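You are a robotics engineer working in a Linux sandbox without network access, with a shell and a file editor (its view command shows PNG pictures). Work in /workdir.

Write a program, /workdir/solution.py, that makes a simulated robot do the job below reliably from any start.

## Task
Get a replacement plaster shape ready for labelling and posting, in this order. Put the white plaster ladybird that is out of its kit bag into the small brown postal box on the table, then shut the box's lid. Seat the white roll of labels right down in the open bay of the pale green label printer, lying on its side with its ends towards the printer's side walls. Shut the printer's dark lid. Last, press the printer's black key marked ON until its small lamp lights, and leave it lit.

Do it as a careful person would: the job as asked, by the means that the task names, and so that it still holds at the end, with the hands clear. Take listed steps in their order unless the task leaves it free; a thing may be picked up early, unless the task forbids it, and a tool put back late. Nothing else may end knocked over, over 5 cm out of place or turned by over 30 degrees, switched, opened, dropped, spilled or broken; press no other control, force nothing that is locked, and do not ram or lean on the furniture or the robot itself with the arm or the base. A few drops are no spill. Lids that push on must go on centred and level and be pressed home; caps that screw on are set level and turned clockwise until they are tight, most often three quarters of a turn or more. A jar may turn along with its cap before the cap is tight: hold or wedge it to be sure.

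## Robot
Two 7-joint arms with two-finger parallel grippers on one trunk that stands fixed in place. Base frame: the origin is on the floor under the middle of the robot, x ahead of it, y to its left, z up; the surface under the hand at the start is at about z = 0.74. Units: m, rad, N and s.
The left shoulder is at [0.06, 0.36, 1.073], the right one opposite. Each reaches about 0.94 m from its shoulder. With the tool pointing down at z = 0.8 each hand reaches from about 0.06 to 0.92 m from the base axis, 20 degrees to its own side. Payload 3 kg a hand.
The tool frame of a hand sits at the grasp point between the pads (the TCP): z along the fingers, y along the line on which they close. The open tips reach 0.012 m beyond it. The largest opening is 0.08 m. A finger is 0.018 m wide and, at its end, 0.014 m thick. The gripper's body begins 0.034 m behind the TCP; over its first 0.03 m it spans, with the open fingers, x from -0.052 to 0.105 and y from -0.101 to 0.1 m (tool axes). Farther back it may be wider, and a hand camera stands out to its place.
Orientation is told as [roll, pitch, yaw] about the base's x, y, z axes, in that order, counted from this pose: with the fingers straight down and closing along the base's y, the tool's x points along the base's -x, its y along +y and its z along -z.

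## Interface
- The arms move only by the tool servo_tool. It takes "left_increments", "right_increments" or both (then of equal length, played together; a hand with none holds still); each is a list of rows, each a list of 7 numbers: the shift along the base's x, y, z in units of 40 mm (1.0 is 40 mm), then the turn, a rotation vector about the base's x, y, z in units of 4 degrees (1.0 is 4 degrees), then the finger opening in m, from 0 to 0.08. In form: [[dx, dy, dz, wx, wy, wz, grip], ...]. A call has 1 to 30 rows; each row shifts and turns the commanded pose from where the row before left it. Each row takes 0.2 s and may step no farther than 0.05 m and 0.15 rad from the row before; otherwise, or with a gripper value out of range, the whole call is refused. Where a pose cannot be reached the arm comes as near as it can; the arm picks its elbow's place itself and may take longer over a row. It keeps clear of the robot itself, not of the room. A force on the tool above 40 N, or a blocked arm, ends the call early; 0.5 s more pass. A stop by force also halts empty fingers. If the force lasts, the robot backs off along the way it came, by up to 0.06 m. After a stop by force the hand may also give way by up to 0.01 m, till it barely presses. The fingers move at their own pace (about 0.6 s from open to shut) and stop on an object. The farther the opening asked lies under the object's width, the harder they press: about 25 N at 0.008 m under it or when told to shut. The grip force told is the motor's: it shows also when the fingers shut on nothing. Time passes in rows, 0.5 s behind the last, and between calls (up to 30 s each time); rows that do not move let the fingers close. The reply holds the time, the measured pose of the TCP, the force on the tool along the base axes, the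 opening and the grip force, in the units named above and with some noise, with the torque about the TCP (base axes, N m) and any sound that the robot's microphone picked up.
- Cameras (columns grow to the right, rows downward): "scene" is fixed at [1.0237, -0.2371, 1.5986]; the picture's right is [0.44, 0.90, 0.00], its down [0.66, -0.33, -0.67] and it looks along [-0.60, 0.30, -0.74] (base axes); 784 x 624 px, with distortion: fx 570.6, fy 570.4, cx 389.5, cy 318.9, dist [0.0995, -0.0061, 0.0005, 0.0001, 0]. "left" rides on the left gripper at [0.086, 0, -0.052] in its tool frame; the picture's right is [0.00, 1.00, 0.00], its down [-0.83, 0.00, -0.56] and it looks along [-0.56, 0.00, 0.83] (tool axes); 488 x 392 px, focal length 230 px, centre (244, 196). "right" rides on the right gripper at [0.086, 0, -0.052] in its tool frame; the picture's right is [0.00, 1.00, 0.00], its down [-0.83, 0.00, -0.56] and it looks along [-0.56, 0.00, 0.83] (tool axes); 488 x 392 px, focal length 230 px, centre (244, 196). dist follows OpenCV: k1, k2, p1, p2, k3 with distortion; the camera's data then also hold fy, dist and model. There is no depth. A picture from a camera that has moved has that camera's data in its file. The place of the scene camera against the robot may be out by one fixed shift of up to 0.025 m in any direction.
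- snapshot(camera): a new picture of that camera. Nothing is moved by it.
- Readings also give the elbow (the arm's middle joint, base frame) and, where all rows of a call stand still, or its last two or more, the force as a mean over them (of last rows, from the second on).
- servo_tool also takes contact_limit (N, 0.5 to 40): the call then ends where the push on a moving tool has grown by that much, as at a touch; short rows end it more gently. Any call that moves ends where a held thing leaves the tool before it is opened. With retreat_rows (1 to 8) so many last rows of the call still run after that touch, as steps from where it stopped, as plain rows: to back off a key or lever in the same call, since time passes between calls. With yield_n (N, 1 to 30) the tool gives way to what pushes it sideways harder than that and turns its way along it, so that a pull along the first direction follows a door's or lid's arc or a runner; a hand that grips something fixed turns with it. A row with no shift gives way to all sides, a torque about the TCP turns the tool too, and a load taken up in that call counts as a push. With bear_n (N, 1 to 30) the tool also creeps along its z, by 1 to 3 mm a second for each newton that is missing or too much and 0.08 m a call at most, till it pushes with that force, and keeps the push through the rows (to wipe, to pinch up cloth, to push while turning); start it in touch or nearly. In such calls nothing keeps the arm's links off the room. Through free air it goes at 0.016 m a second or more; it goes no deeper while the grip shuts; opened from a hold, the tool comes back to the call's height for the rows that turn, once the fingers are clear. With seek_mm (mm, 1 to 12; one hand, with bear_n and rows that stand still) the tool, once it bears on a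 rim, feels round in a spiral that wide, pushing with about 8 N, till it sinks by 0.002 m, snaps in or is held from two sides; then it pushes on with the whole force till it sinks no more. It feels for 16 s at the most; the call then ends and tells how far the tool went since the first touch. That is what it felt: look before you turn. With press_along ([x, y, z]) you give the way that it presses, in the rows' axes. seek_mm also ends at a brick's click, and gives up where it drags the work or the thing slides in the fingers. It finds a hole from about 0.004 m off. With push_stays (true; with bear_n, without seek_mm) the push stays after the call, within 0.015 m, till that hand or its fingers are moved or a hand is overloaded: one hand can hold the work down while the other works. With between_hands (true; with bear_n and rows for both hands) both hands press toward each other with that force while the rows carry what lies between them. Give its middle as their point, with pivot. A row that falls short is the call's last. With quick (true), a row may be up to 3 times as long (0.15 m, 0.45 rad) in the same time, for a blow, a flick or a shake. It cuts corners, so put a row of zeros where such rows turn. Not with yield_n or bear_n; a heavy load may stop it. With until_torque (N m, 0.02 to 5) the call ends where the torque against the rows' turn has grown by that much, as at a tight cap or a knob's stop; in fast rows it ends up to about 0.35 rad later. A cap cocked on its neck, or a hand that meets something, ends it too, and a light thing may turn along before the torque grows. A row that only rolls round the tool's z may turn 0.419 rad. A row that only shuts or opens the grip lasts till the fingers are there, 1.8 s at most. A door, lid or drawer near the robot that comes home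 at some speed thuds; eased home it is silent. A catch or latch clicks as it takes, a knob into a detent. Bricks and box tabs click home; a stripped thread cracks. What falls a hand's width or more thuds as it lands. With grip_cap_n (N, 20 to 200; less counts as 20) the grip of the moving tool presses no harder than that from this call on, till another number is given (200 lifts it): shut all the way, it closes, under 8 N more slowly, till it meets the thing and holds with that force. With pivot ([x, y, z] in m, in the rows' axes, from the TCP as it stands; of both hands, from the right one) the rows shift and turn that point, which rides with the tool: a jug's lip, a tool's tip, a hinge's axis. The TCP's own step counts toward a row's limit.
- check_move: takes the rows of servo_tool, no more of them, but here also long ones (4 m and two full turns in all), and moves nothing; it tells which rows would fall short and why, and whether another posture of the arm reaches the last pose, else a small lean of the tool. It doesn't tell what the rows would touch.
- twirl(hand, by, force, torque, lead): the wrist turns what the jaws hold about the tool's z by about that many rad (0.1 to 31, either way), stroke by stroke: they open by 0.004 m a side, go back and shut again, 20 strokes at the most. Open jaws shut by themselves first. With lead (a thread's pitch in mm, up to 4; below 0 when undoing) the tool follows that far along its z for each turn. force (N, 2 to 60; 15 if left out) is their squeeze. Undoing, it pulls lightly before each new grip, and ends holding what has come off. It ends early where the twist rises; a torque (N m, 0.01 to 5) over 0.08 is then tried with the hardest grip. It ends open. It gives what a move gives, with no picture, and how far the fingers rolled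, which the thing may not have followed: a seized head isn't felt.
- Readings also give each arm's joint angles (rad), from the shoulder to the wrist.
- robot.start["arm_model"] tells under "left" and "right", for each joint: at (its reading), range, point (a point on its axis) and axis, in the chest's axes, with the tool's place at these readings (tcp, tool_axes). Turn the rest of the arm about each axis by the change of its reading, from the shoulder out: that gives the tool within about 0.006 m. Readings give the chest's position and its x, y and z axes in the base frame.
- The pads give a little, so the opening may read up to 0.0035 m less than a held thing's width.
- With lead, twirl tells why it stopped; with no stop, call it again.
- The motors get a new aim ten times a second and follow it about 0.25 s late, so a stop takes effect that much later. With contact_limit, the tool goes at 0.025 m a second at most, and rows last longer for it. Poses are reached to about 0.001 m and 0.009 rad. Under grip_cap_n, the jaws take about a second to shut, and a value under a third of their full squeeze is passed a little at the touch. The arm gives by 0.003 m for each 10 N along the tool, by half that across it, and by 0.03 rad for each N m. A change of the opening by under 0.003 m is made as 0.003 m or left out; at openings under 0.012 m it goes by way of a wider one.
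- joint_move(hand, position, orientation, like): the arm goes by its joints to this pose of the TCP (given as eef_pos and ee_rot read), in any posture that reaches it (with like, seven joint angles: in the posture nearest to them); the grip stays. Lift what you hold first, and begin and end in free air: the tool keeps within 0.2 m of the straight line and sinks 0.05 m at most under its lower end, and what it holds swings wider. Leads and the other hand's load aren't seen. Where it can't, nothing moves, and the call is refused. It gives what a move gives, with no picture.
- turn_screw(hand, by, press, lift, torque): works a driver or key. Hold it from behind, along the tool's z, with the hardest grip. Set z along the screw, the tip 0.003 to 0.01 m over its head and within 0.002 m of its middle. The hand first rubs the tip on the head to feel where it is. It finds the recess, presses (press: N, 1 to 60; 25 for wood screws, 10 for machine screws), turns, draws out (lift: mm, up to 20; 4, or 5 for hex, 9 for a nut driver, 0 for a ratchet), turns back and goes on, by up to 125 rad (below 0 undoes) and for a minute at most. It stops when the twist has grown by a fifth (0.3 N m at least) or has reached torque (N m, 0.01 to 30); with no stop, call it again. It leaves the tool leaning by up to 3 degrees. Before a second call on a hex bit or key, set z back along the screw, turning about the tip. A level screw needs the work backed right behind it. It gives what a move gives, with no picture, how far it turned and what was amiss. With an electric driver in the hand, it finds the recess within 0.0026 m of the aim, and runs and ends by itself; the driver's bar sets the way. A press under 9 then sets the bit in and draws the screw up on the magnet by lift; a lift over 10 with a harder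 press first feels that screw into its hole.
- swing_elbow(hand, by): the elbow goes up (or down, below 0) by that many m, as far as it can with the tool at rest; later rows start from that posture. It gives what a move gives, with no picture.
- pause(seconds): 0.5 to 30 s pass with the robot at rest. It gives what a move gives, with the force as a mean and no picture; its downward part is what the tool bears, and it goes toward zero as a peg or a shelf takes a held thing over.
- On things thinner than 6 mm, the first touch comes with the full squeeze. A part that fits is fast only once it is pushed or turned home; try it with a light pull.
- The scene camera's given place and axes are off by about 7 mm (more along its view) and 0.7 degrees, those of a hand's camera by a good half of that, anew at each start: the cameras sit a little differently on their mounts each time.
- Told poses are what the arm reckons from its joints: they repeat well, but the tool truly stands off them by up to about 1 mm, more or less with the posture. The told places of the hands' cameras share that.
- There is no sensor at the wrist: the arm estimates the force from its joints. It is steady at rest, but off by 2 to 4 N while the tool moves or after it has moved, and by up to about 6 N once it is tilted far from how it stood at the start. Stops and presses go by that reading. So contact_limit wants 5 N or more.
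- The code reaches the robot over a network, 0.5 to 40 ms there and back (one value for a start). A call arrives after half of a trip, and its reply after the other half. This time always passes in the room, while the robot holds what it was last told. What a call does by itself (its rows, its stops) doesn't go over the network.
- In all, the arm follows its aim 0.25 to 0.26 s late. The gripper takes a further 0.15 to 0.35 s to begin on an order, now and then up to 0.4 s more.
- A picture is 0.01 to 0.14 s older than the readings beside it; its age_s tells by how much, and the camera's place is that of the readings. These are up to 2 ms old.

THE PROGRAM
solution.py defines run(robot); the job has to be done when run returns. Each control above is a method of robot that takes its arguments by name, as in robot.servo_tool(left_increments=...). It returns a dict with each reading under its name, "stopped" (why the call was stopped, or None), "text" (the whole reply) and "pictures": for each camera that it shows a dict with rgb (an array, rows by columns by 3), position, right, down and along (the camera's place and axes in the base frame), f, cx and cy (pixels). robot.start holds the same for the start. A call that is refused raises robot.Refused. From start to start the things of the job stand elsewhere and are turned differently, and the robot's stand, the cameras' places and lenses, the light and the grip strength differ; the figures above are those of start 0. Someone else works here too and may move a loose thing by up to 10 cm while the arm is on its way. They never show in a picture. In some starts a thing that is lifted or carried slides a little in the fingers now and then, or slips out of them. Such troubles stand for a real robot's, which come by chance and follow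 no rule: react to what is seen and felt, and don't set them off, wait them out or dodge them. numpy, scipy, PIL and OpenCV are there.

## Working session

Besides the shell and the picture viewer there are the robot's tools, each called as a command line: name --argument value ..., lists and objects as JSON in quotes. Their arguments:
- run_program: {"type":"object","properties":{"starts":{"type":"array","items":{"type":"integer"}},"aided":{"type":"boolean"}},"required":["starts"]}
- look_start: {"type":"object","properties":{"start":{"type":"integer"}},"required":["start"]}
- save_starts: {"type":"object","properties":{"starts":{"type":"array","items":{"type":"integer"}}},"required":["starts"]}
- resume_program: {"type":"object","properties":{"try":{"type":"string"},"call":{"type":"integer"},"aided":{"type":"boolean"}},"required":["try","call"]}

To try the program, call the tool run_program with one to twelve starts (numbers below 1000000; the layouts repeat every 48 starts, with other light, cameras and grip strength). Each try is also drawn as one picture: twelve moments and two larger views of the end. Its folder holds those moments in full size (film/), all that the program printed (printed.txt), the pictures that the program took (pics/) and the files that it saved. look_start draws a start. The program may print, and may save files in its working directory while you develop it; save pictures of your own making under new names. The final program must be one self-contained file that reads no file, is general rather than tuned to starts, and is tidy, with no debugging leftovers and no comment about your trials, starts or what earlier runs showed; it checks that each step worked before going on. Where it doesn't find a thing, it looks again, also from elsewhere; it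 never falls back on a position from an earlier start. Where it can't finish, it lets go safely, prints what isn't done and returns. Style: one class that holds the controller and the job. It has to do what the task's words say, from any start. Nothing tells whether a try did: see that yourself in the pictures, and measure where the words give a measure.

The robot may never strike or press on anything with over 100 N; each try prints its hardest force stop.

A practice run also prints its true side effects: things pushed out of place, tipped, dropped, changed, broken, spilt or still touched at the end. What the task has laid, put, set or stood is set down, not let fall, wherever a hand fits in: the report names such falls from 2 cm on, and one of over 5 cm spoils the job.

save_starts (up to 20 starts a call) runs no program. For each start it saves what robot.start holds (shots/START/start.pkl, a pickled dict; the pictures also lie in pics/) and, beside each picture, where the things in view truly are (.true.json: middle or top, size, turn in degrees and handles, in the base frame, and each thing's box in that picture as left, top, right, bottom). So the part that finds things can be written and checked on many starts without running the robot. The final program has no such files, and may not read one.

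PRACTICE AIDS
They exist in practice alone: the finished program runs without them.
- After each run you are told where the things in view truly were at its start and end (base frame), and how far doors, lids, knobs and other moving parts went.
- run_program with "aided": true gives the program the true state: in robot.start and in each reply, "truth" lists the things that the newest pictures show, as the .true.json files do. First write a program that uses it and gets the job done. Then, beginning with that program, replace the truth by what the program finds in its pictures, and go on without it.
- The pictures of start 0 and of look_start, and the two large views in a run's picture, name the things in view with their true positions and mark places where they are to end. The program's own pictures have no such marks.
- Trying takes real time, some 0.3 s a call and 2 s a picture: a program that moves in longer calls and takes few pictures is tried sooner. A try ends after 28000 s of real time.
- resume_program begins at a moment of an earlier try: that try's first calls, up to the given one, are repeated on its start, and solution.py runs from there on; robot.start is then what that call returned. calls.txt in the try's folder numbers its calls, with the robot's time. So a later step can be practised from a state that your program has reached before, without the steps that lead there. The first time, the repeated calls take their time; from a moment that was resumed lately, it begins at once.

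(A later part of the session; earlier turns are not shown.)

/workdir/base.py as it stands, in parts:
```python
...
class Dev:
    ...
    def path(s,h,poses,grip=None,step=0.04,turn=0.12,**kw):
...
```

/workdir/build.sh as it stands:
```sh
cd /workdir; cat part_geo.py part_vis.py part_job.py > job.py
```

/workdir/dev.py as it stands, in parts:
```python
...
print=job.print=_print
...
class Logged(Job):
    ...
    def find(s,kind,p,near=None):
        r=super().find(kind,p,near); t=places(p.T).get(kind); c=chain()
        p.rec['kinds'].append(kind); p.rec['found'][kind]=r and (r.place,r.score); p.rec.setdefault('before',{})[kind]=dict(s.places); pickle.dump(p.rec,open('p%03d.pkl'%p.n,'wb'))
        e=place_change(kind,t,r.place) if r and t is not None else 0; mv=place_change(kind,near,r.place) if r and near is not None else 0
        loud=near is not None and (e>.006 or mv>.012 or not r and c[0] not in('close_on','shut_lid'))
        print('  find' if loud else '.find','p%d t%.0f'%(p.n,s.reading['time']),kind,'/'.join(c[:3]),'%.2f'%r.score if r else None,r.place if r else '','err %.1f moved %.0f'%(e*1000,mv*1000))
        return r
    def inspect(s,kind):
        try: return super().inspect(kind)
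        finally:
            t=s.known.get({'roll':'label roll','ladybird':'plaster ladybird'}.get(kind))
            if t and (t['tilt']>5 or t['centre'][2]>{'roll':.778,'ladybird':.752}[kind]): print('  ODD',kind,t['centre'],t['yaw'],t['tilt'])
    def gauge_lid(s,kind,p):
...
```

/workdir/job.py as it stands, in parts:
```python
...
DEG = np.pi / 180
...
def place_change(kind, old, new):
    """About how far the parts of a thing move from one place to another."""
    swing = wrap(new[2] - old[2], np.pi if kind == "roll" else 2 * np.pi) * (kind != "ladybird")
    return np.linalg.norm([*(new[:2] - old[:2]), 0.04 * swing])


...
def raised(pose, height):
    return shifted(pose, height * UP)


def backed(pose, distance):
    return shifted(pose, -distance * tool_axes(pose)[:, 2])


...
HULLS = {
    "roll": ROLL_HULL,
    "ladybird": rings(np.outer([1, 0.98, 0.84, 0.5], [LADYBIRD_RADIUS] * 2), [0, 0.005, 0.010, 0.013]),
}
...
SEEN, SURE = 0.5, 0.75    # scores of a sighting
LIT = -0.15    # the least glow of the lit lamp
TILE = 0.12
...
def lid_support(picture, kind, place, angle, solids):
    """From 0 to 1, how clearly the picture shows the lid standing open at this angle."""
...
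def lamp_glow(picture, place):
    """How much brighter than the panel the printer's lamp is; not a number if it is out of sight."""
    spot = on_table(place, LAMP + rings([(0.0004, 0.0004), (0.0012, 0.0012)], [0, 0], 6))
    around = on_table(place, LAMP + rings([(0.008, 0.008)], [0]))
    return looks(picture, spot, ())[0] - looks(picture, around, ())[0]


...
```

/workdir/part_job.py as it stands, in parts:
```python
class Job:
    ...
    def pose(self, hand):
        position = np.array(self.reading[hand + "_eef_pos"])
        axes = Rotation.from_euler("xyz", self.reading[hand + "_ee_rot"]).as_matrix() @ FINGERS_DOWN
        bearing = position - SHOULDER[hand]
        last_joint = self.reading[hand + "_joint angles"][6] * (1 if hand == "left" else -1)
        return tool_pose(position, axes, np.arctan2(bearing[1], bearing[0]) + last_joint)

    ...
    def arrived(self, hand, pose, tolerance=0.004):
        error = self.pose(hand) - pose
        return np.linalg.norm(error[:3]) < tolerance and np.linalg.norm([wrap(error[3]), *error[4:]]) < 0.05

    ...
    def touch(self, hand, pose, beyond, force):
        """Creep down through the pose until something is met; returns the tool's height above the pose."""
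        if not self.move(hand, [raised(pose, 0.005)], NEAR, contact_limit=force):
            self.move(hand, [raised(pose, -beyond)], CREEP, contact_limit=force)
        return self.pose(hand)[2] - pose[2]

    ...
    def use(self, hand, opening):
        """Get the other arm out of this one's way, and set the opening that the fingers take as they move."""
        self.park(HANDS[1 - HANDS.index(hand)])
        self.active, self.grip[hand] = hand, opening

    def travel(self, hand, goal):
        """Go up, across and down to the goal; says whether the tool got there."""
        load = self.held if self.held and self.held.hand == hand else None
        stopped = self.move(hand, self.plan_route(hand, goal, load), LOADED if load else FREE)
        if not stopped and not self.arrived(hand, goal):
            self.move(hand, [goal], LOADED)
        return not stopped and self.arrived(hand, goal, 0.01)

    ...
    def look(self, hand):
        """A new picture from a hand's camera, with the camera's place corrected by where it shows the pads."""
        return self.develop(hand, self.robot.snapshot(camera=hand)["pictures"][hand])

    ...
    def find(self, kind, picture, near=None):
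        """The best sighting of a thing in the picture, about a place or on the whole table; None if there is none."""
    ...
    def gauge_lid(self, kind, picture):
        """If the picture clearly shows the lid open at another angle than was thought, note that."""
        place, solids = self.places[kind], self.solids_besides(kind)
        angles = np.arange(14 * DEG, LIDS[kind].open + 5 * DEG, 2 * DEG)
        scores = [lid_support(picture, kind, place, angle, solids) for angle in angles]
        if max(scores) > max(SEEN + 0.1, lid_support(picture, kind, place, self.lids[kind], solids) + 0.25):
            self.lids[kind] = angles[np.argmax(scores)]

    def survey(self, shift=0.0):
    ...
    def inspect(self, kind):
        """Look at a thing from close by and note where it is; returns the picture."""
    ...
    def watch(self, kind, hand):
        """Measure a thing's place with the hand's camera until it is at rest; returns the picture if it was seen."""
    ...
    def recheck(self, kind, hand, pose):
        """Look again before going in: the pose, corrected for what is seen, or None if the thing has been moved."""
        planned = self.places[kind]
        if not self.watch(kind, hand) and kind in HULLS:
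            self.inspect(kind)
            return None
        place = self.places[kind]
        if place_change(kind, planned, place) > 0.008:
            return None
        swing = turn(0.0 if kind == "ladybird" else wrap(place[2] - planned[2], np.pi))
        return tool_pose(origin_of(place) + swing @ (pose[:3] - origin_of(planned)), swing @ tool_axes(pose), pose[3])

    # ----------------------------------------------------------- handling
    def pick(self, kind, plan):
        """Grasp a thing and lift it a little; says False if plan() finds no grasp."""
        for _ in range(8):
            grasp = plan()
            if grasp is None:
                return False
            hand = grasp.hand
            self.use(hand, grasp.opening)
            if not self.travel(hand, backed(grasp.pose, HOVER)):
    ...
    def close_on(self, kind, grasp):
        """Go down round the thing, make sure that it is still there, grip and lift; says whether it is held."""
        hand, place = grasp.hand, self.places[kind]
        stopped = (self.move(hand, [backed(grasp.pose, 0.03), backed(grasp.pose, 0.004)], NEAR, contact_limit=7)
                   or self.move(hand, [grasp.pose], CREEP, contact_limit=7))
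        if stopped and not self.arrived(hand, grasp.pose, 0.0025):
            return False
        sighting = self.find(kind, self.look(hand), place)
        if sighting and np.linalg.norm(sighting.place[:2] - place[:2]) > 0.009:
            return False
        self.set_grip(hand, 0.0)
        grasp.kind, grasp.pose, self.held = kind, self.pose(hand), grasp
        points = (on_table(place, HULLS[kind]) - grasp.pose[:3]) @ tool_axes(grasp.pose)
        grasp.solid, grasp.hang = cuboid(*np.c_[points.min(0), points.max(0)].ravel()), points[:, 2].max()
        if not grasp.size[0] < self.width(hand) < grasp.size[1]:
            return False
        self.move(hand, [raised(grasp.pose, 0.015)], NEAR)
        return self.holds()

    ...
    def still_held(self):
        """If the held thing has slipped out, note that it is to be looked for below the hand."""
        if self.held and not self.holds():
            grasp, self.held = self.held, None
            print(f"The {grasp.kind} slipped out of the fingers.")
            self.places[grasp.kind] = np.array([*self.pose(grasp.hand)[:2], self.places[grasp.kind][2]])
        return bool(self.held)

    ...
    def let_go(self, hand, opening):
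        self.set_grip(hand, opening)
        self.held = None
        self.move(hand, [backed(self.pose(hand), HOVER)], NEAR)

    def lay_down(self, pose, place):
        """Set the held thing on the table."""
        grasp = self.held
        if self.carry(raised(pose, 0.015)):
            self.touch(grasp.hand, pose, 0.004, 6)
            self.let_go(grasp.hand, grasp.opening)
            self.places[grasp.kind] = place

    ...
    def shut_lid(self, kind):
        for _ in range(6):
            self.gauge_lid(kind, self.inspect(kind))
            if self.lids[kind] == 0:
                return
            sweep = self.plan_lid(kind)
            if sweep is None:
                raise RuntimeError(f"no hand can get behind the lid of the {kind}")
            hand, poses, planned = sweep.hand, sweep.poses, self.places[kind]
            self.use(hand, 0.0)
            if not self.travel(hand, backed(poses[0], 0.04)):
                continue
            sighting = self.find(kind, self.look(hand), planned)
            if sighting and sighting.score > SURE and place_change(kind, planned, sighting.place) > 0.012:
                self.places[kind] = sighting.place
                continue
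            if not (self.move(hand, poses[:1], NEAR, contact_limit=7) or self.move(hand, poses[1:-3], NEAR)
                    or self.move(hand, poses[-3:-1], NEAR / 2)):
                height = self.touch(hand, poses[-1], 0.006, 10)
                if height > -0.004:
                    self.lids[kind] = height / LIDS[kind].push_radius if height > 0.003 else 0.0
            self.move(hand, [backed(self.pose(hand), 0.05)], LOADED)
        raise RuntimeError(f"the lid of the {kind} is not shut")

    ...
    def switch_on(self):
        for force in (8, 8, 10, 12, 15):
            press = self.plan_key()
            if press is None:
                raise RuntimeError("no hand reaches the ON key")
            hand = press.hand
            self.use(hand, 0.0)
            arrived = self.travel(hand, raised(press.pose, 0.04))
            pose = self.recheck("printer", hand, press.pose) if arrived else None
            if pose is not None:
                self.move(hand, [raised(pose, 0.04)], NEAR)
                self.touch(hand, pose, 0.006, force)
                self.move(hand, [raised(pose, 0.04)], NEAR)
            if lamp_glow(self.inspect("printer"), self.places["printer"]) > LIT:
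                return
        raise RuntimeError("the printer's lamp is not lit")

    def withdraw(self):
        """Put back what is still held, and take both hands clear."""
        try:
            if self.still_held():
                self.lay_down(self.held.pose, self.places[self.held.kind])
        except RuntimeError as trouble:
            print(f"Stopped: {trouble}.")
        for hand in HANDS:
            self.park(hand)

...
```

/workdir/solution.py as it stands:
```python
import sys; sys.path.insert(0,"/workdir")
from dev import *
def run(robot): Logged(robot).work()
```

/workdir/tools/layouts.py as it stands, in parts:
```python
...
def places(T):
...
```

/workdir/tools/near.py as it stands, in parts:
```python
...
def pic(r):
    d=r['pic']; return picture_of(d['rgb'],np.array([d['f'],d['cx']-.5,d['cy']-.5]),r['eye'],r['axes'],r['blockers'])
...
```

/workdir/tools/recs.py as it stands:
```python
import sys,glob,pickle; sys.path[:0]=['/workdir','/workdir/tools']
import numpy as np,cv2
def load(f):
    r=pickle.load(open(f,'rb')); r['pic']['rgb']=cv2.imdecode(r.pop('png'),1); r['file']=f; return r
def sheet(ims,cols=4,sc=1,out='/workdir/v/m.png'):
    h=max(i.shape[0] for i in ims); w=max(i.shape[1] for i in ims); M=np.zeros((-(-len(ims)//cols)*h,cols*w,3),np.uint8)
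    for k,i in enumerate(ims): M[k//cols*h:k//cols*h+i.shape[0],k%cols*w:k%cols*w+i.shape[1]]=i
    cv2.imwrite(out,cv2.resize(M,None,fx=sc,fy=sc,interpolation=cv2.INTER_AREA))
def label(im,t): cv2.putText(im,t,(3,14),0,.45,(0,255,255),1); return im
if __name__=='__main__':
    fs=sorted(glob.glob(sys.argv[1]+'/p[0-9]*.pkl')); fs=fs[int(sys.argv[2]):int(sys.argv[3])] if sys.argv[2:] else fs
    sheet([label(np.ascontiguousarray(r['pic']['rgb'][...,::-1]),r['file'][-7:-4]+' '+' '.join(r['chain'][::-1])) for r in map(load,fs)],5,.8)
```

```bash
cd /workdir; python - <<'E'
s=open('part_job.py').read()
def rep(a,b,n=1):
    global s
    assert s.count(a)==n,(a,s.count(a)); s=s.replace(a,b)
rep('''        planned = self.places[kind]
        if not self.watch(kind, hand) and kind in HULLS:
            self.inspect(kind)
            return None
        place = self.places[kind]
        if place_change(kind, planned, place) > 0.008:
            return None
''','''        planned, hover, opening = self.places[kind], self.pose(hand), self.grip[hand]
        unseen = not self.watch(kind, hand) and kind in HULLS
        if unseen:
            self.inspect(kind)
        place = self.places[kind]
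        if place_change(kind, planned, place) > 0.008:
            return None
        if unseen:
            self.use(hand, opening)
            if not self.travel(hand, hover):
                return None
''')
rep('''    # ----------------------------------------------------------- handling
''','''    def has_moved(self, kind, hand):
        """Whether the hand's camera clearly shows a thing away from its place; if so, the new one is noted."""
        sighting = self.find(kind, self.look(hand), self.places[kind])
        if not sighting or sighting.score < SURE or place_change(kind, self.places[kind], sighting.place) < 0.011:
            return False
        self.places[kind] = sighting.place
        return True

    # ----------------------------------------------------------- handling
''')
rep('''        if stopped and not self.arrived(hand, grasp.pose, 0.0025):
            return False
        sighting = self.find(kind, self.look(hand), place)
        if sighting and np.linalg.norm(sighting.place[:2] - place[:2]) > 0.009:
            return False
''','''        if (stopped and not self.arrived(hand, grasp.pose, 0.0025)) or self.has_moved(kind, hand):
            return False
''')
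rep('''            hand, poses, planned = sweep.hand, sweep.poses, self.places[kind]
            self.use(hand, 0.0)
            if not self.travel(hand, backed(poses[0], 0.04)):
                continue
            sighting = self.find(kind, self.look(hand), planned)
            if sighting and sighting.score > SURE and place_change(kind, planned, sighting.place) > 0.012:
                self.places[kind] = sighting.place
                continue
''','''            hand, poses = sweep.hand, sweep.poses
            self.use(hand, 0.0)
            if not self.travel(hand, backed(poses[0], 0.04)) or self.has_moved(kind, hand):
                continue
''')
rep('''        if max(scores) > max(SEEN + 0.1, lid_support(picture, kind, place, self.lids[kind], solids) + 0.25):
            self.lids[kind] = angles[np.argmax(scores)]
''','''        best, needed = np.argmax(scores), lid_support(picture, kind, place, self.lids[kind], solids) + 0.25
        if scores[best] > max(SEEN + 0.1, needed) and abs(angles[best] - self.lids[kind]) > 7 * DEG:
            self.lids[kind] = angles[best]
''')
open('part_job.py','w').write(s)
d=open('dev.py').read()
d=d.replace("not r and c[0] not in('close_on','shut_lid')","not r and c[0]!='has_moved'").replace("t['tilt']>5 or","kind=='ladybird' and t['tilt']>5 or")
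open('dev.py','w').write(d)
E
sh build.sh; awk 'length>120{print FILENAME": "FNR}' job.py; python -m pyflakes job.py 2>&1 | head; cat runs/022_start92/calls.txt | sed -n 55,80p | cut -c1-220; grep -n "held\|route" runs/022_start92/log.txt
```

```text
python3.13: No module named pyflakes
55 128.4 s servo_tool
56 128.4 s snapshot
57 131.2 s servo_tool
58 132.8 s servo_tool
59 132.8 s snapshot
60 134.9 s servo_tool
61 135.8 s servo_tool
62 139.3 s servo_tool
63 140.5 s servo_tool
64 140.5 s snapshot
65 141.8 s pause
66 141.8 s snapshot
67 146.5 s servo_tool
68 150.4 s servo_tool
69 150.4 s snapshot
70 153.1 s servo_tool
71 154.4 s servo_tool
72 154.4 s snapshot
73 156.5 s servo_tool
74 157.4 s servo_tool
75 161.3 s servo_tool
76 162.3 s servo_tool
77 164.7 s servo_tool
78 165.8 s servo_tool
79 167.8 s servo_tool
80 168.9 s servo_tool
24:.held ladybird 0.0357 None
25:.route ladybird 0.0s [[0.706, 0.167, 0.803], [0.464, -0.131, 0.824]]
26:.held ladybird 0.0357 None
28:.held ladybird 0.0357 None
29:.held ladybird 0.0357 None
30:.held ladybird 0.0357 stopped in row 10 (left hand): the force on the tool changed by as much as was asked; the commanded pose now lies on the row's line, as far along as the tool got
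32:.held ladybird 0.0357 None
33:.held ladybird 0.0496 None
44:.held roll 0.0631 None
45:.route roll 0.5s [[0.753, 0.047, 0.963], [0.8, -0.142, 0.963], [0.8, -0.142, 0.883]]
46:.held roll 0.0000 stopped in row 11 (right hand): the held thing left the tool; the commanded pose is now the measured one
47:  STOP t139 ['travel', 'carry'] stopped in row 11 (right hand): the held thing left the tool; the commanded pose is now the measured one [ 0.76   0.02   0.962  0.573  0.097 -0.222] 0.0000
55:.held roll 0.0466 None
56:.route roll 0.0s [[0.768, 0.034, 0.821], [0.674, 0.006, 0.821], [0.674, 0.006, 0.786]]
57:.held roll 0.0466 None
58:.held roll 0.0466 None
59:.held roll 0.0466 stopped in row 9 (left hand): the force on the tool changed by as much as was asked; the commanded pose now lies on the row's line, as far along as the tool got
61:.held roll 0.0677 None
65:.held roll 0.0634 None
66:.route roll 0.5s [[0.673, 0.008, 0.902], [0.647, -0.194, 0.902], [0.8, -0.142, 0.902], [0.8, -0.142, 0.883]]
67:.held roll 0.0634 None
69:.held roll 0.0634 None
70:.held roll 0.0634 None
71:.held roll 0.0634 stopped in row 10 (right hand): the force on the tool changed by as much as was asked; the commanded pose now lies on the row's line, as far along as the tool got
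73:.held roll 0.0634 None
74:.held roll 0.0745 None
```

```bash
cd /workdir; grep -n -B4 "^class Job" job.py; python - <<'E'
import ast,re,collections
src=open('job.py').read(); t=ast.parse(src)
defs=[n.name for n in ast.walk(t) if isinstance(n,ast.FunctionDef)]+[x.id for n in t.body if isinstance(n,ast.Assign) for tg in n.targets for x in ast.walk(tg) if isinstance(x,ast.Name)]
for d in set(defs):
    if len(re.findall(r'\b'+d+r'\b',src))<2: print('unused',d)
for f in ast.walk(t):
    if isinstance(f,ast.FunctionDef):
        st={n.id for n in ast.walk(f) if isinstance(n,ast.Name) and isinstance(n.ctx,ast.Store)}|{a.arg for a in f.args.args}
        ld={n.id for n in ast.walk(f) if isinstance(n,ast.Name) and isinstance(n.ctx,ast.Load)}
        if st-ld-{'_'}: print(f.name,st-ld-{'_'})
E
grep -n "print(" job.py
```

```text
616-    bare = cv2.morphologyEx(bare.astype(np.uint8), cv2.MORPH_CLOSE, np.ones((3, 3)))
617-    room = cv2.distanceTransform(np.pad(bare, 1), cv2.DIST_L2, 5)[1:-1, 1:-1] * CELL
618-    return points[::8, ::8, :2][room[::8, ::8] > 0.05]
619-
620:class Job:
unused run
unused __init__
1206:            print(f"The {grasp.kind} slipped out of the fingers.")
1383:            print(f"Stopped: {trouble}.")
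1397:                print("Done:", steps.pop(0)[0])
1399:            print(f"Stopped: {trouble}. Not done: {'; '.join(name for name, _ in steps)}.")
```

```bash
cd /workdir; OMP_NUM_THREADS=1 python - <<'E'
import sys,pickle; sys.path[:0]=['/workdir','/workdir/tools']
from near import *
G={True:[],False:[]}
for f in sorted(glob.glob('runs/*/p[0-9]*.pkl')):
    if int(f[5:8])<11: continue
    r=pickle.load(open(f,'rb'))
    if r['chain'][:2]==['watch','inspect'] and r['found'].get('printer') and 'eye' in r:
        r=load(f); G['switch_on' in r['chain']].append((round(float(lamp_glow(pic(r),r['found']['printer'][0])),2),f[5:]))
for k,v in G.items(): v.sort(key=lambda x:x[0] if x[0]==x[0] else 9); print(k,len(v),v[:4],v[-5:])
E
```

```text
True 46 [(0.07, '012_start64/p025.pkl'), (0.08, '020_start78/p034.pkl'), (0.09, '020_start75/p042.pkl'), (0.13, '012_start72/p026.pkl')] [(0.26, '019_start55/p029.pkl'), (0.26, '022_start86/p025.pkl'), (0.26, '022_start92/p032.pkl'), (0.27, '011_start41/p028.pkl'), (0.27, '022_start81/p028.pkl')]
False 147 [(-1.01, '022_start88/p005.pkl'), (-1.0, '022_start84/p005.pkl'), (-1.0, '022_start84/p024.pkl'), (-0.99, '011_start10/p028.pkl')] [(-0.59, '020_start75/p005.pkl'), (-0.57, '012_start62/p022.pkl'), (-0.55, '019_start49/p023.pkl'), (-0.53, '020_start74/p031.pkl'), (-0.52, '019_start56/p023.pkl')]
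```

```bash
cd /workdir; python - <<'E'
s=open('part_job.py').read()
def rep(a,b,n=1):
    global s
    assert s.count(a)==n,(a,s.count(a)); s=s.replace(a,b)
s='\n'+s
rep('''            if lamp_glow(self.inspect("printer"), self.places["printer"]) > LIT:
                return
''','''            glow = lamp_glow(self.inspect("printer"), self.places["printer"])
            if glow > LIT:
                return
            if np.isnan(glow):
                raise RuntimeError("the printer's lamp cannot be seen")
''')
rep('''        try:
            if self.still_held():
                self.lay_down(self.held.pose, self.places[self.held.kind])
        except RuntimeError as trouble:
            print(f"Stopped: {trouble}.")
''','''        if self.still_held():
            grasp = self.held
            self.travel(grasp.hand, raised(grasp.pose, 0.015))
            self.touch(grasp.hand, grasp.pose, 0.004, 6)
            self.let_go(grasp.hand, grasp.opening)
''')
open('part_job.py','w').write(s)
v=open('part_vis.py').read(); v=v.replace('LIT = -0.15 ','LIT = -0.2 '); open('part_vis.py','w').write(v)
E
sh build.sh; cp job.py solution.py; python -c "import ast;ast.parse(open('/workdir/solution.py').read())"
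```

```text
(no output)
```

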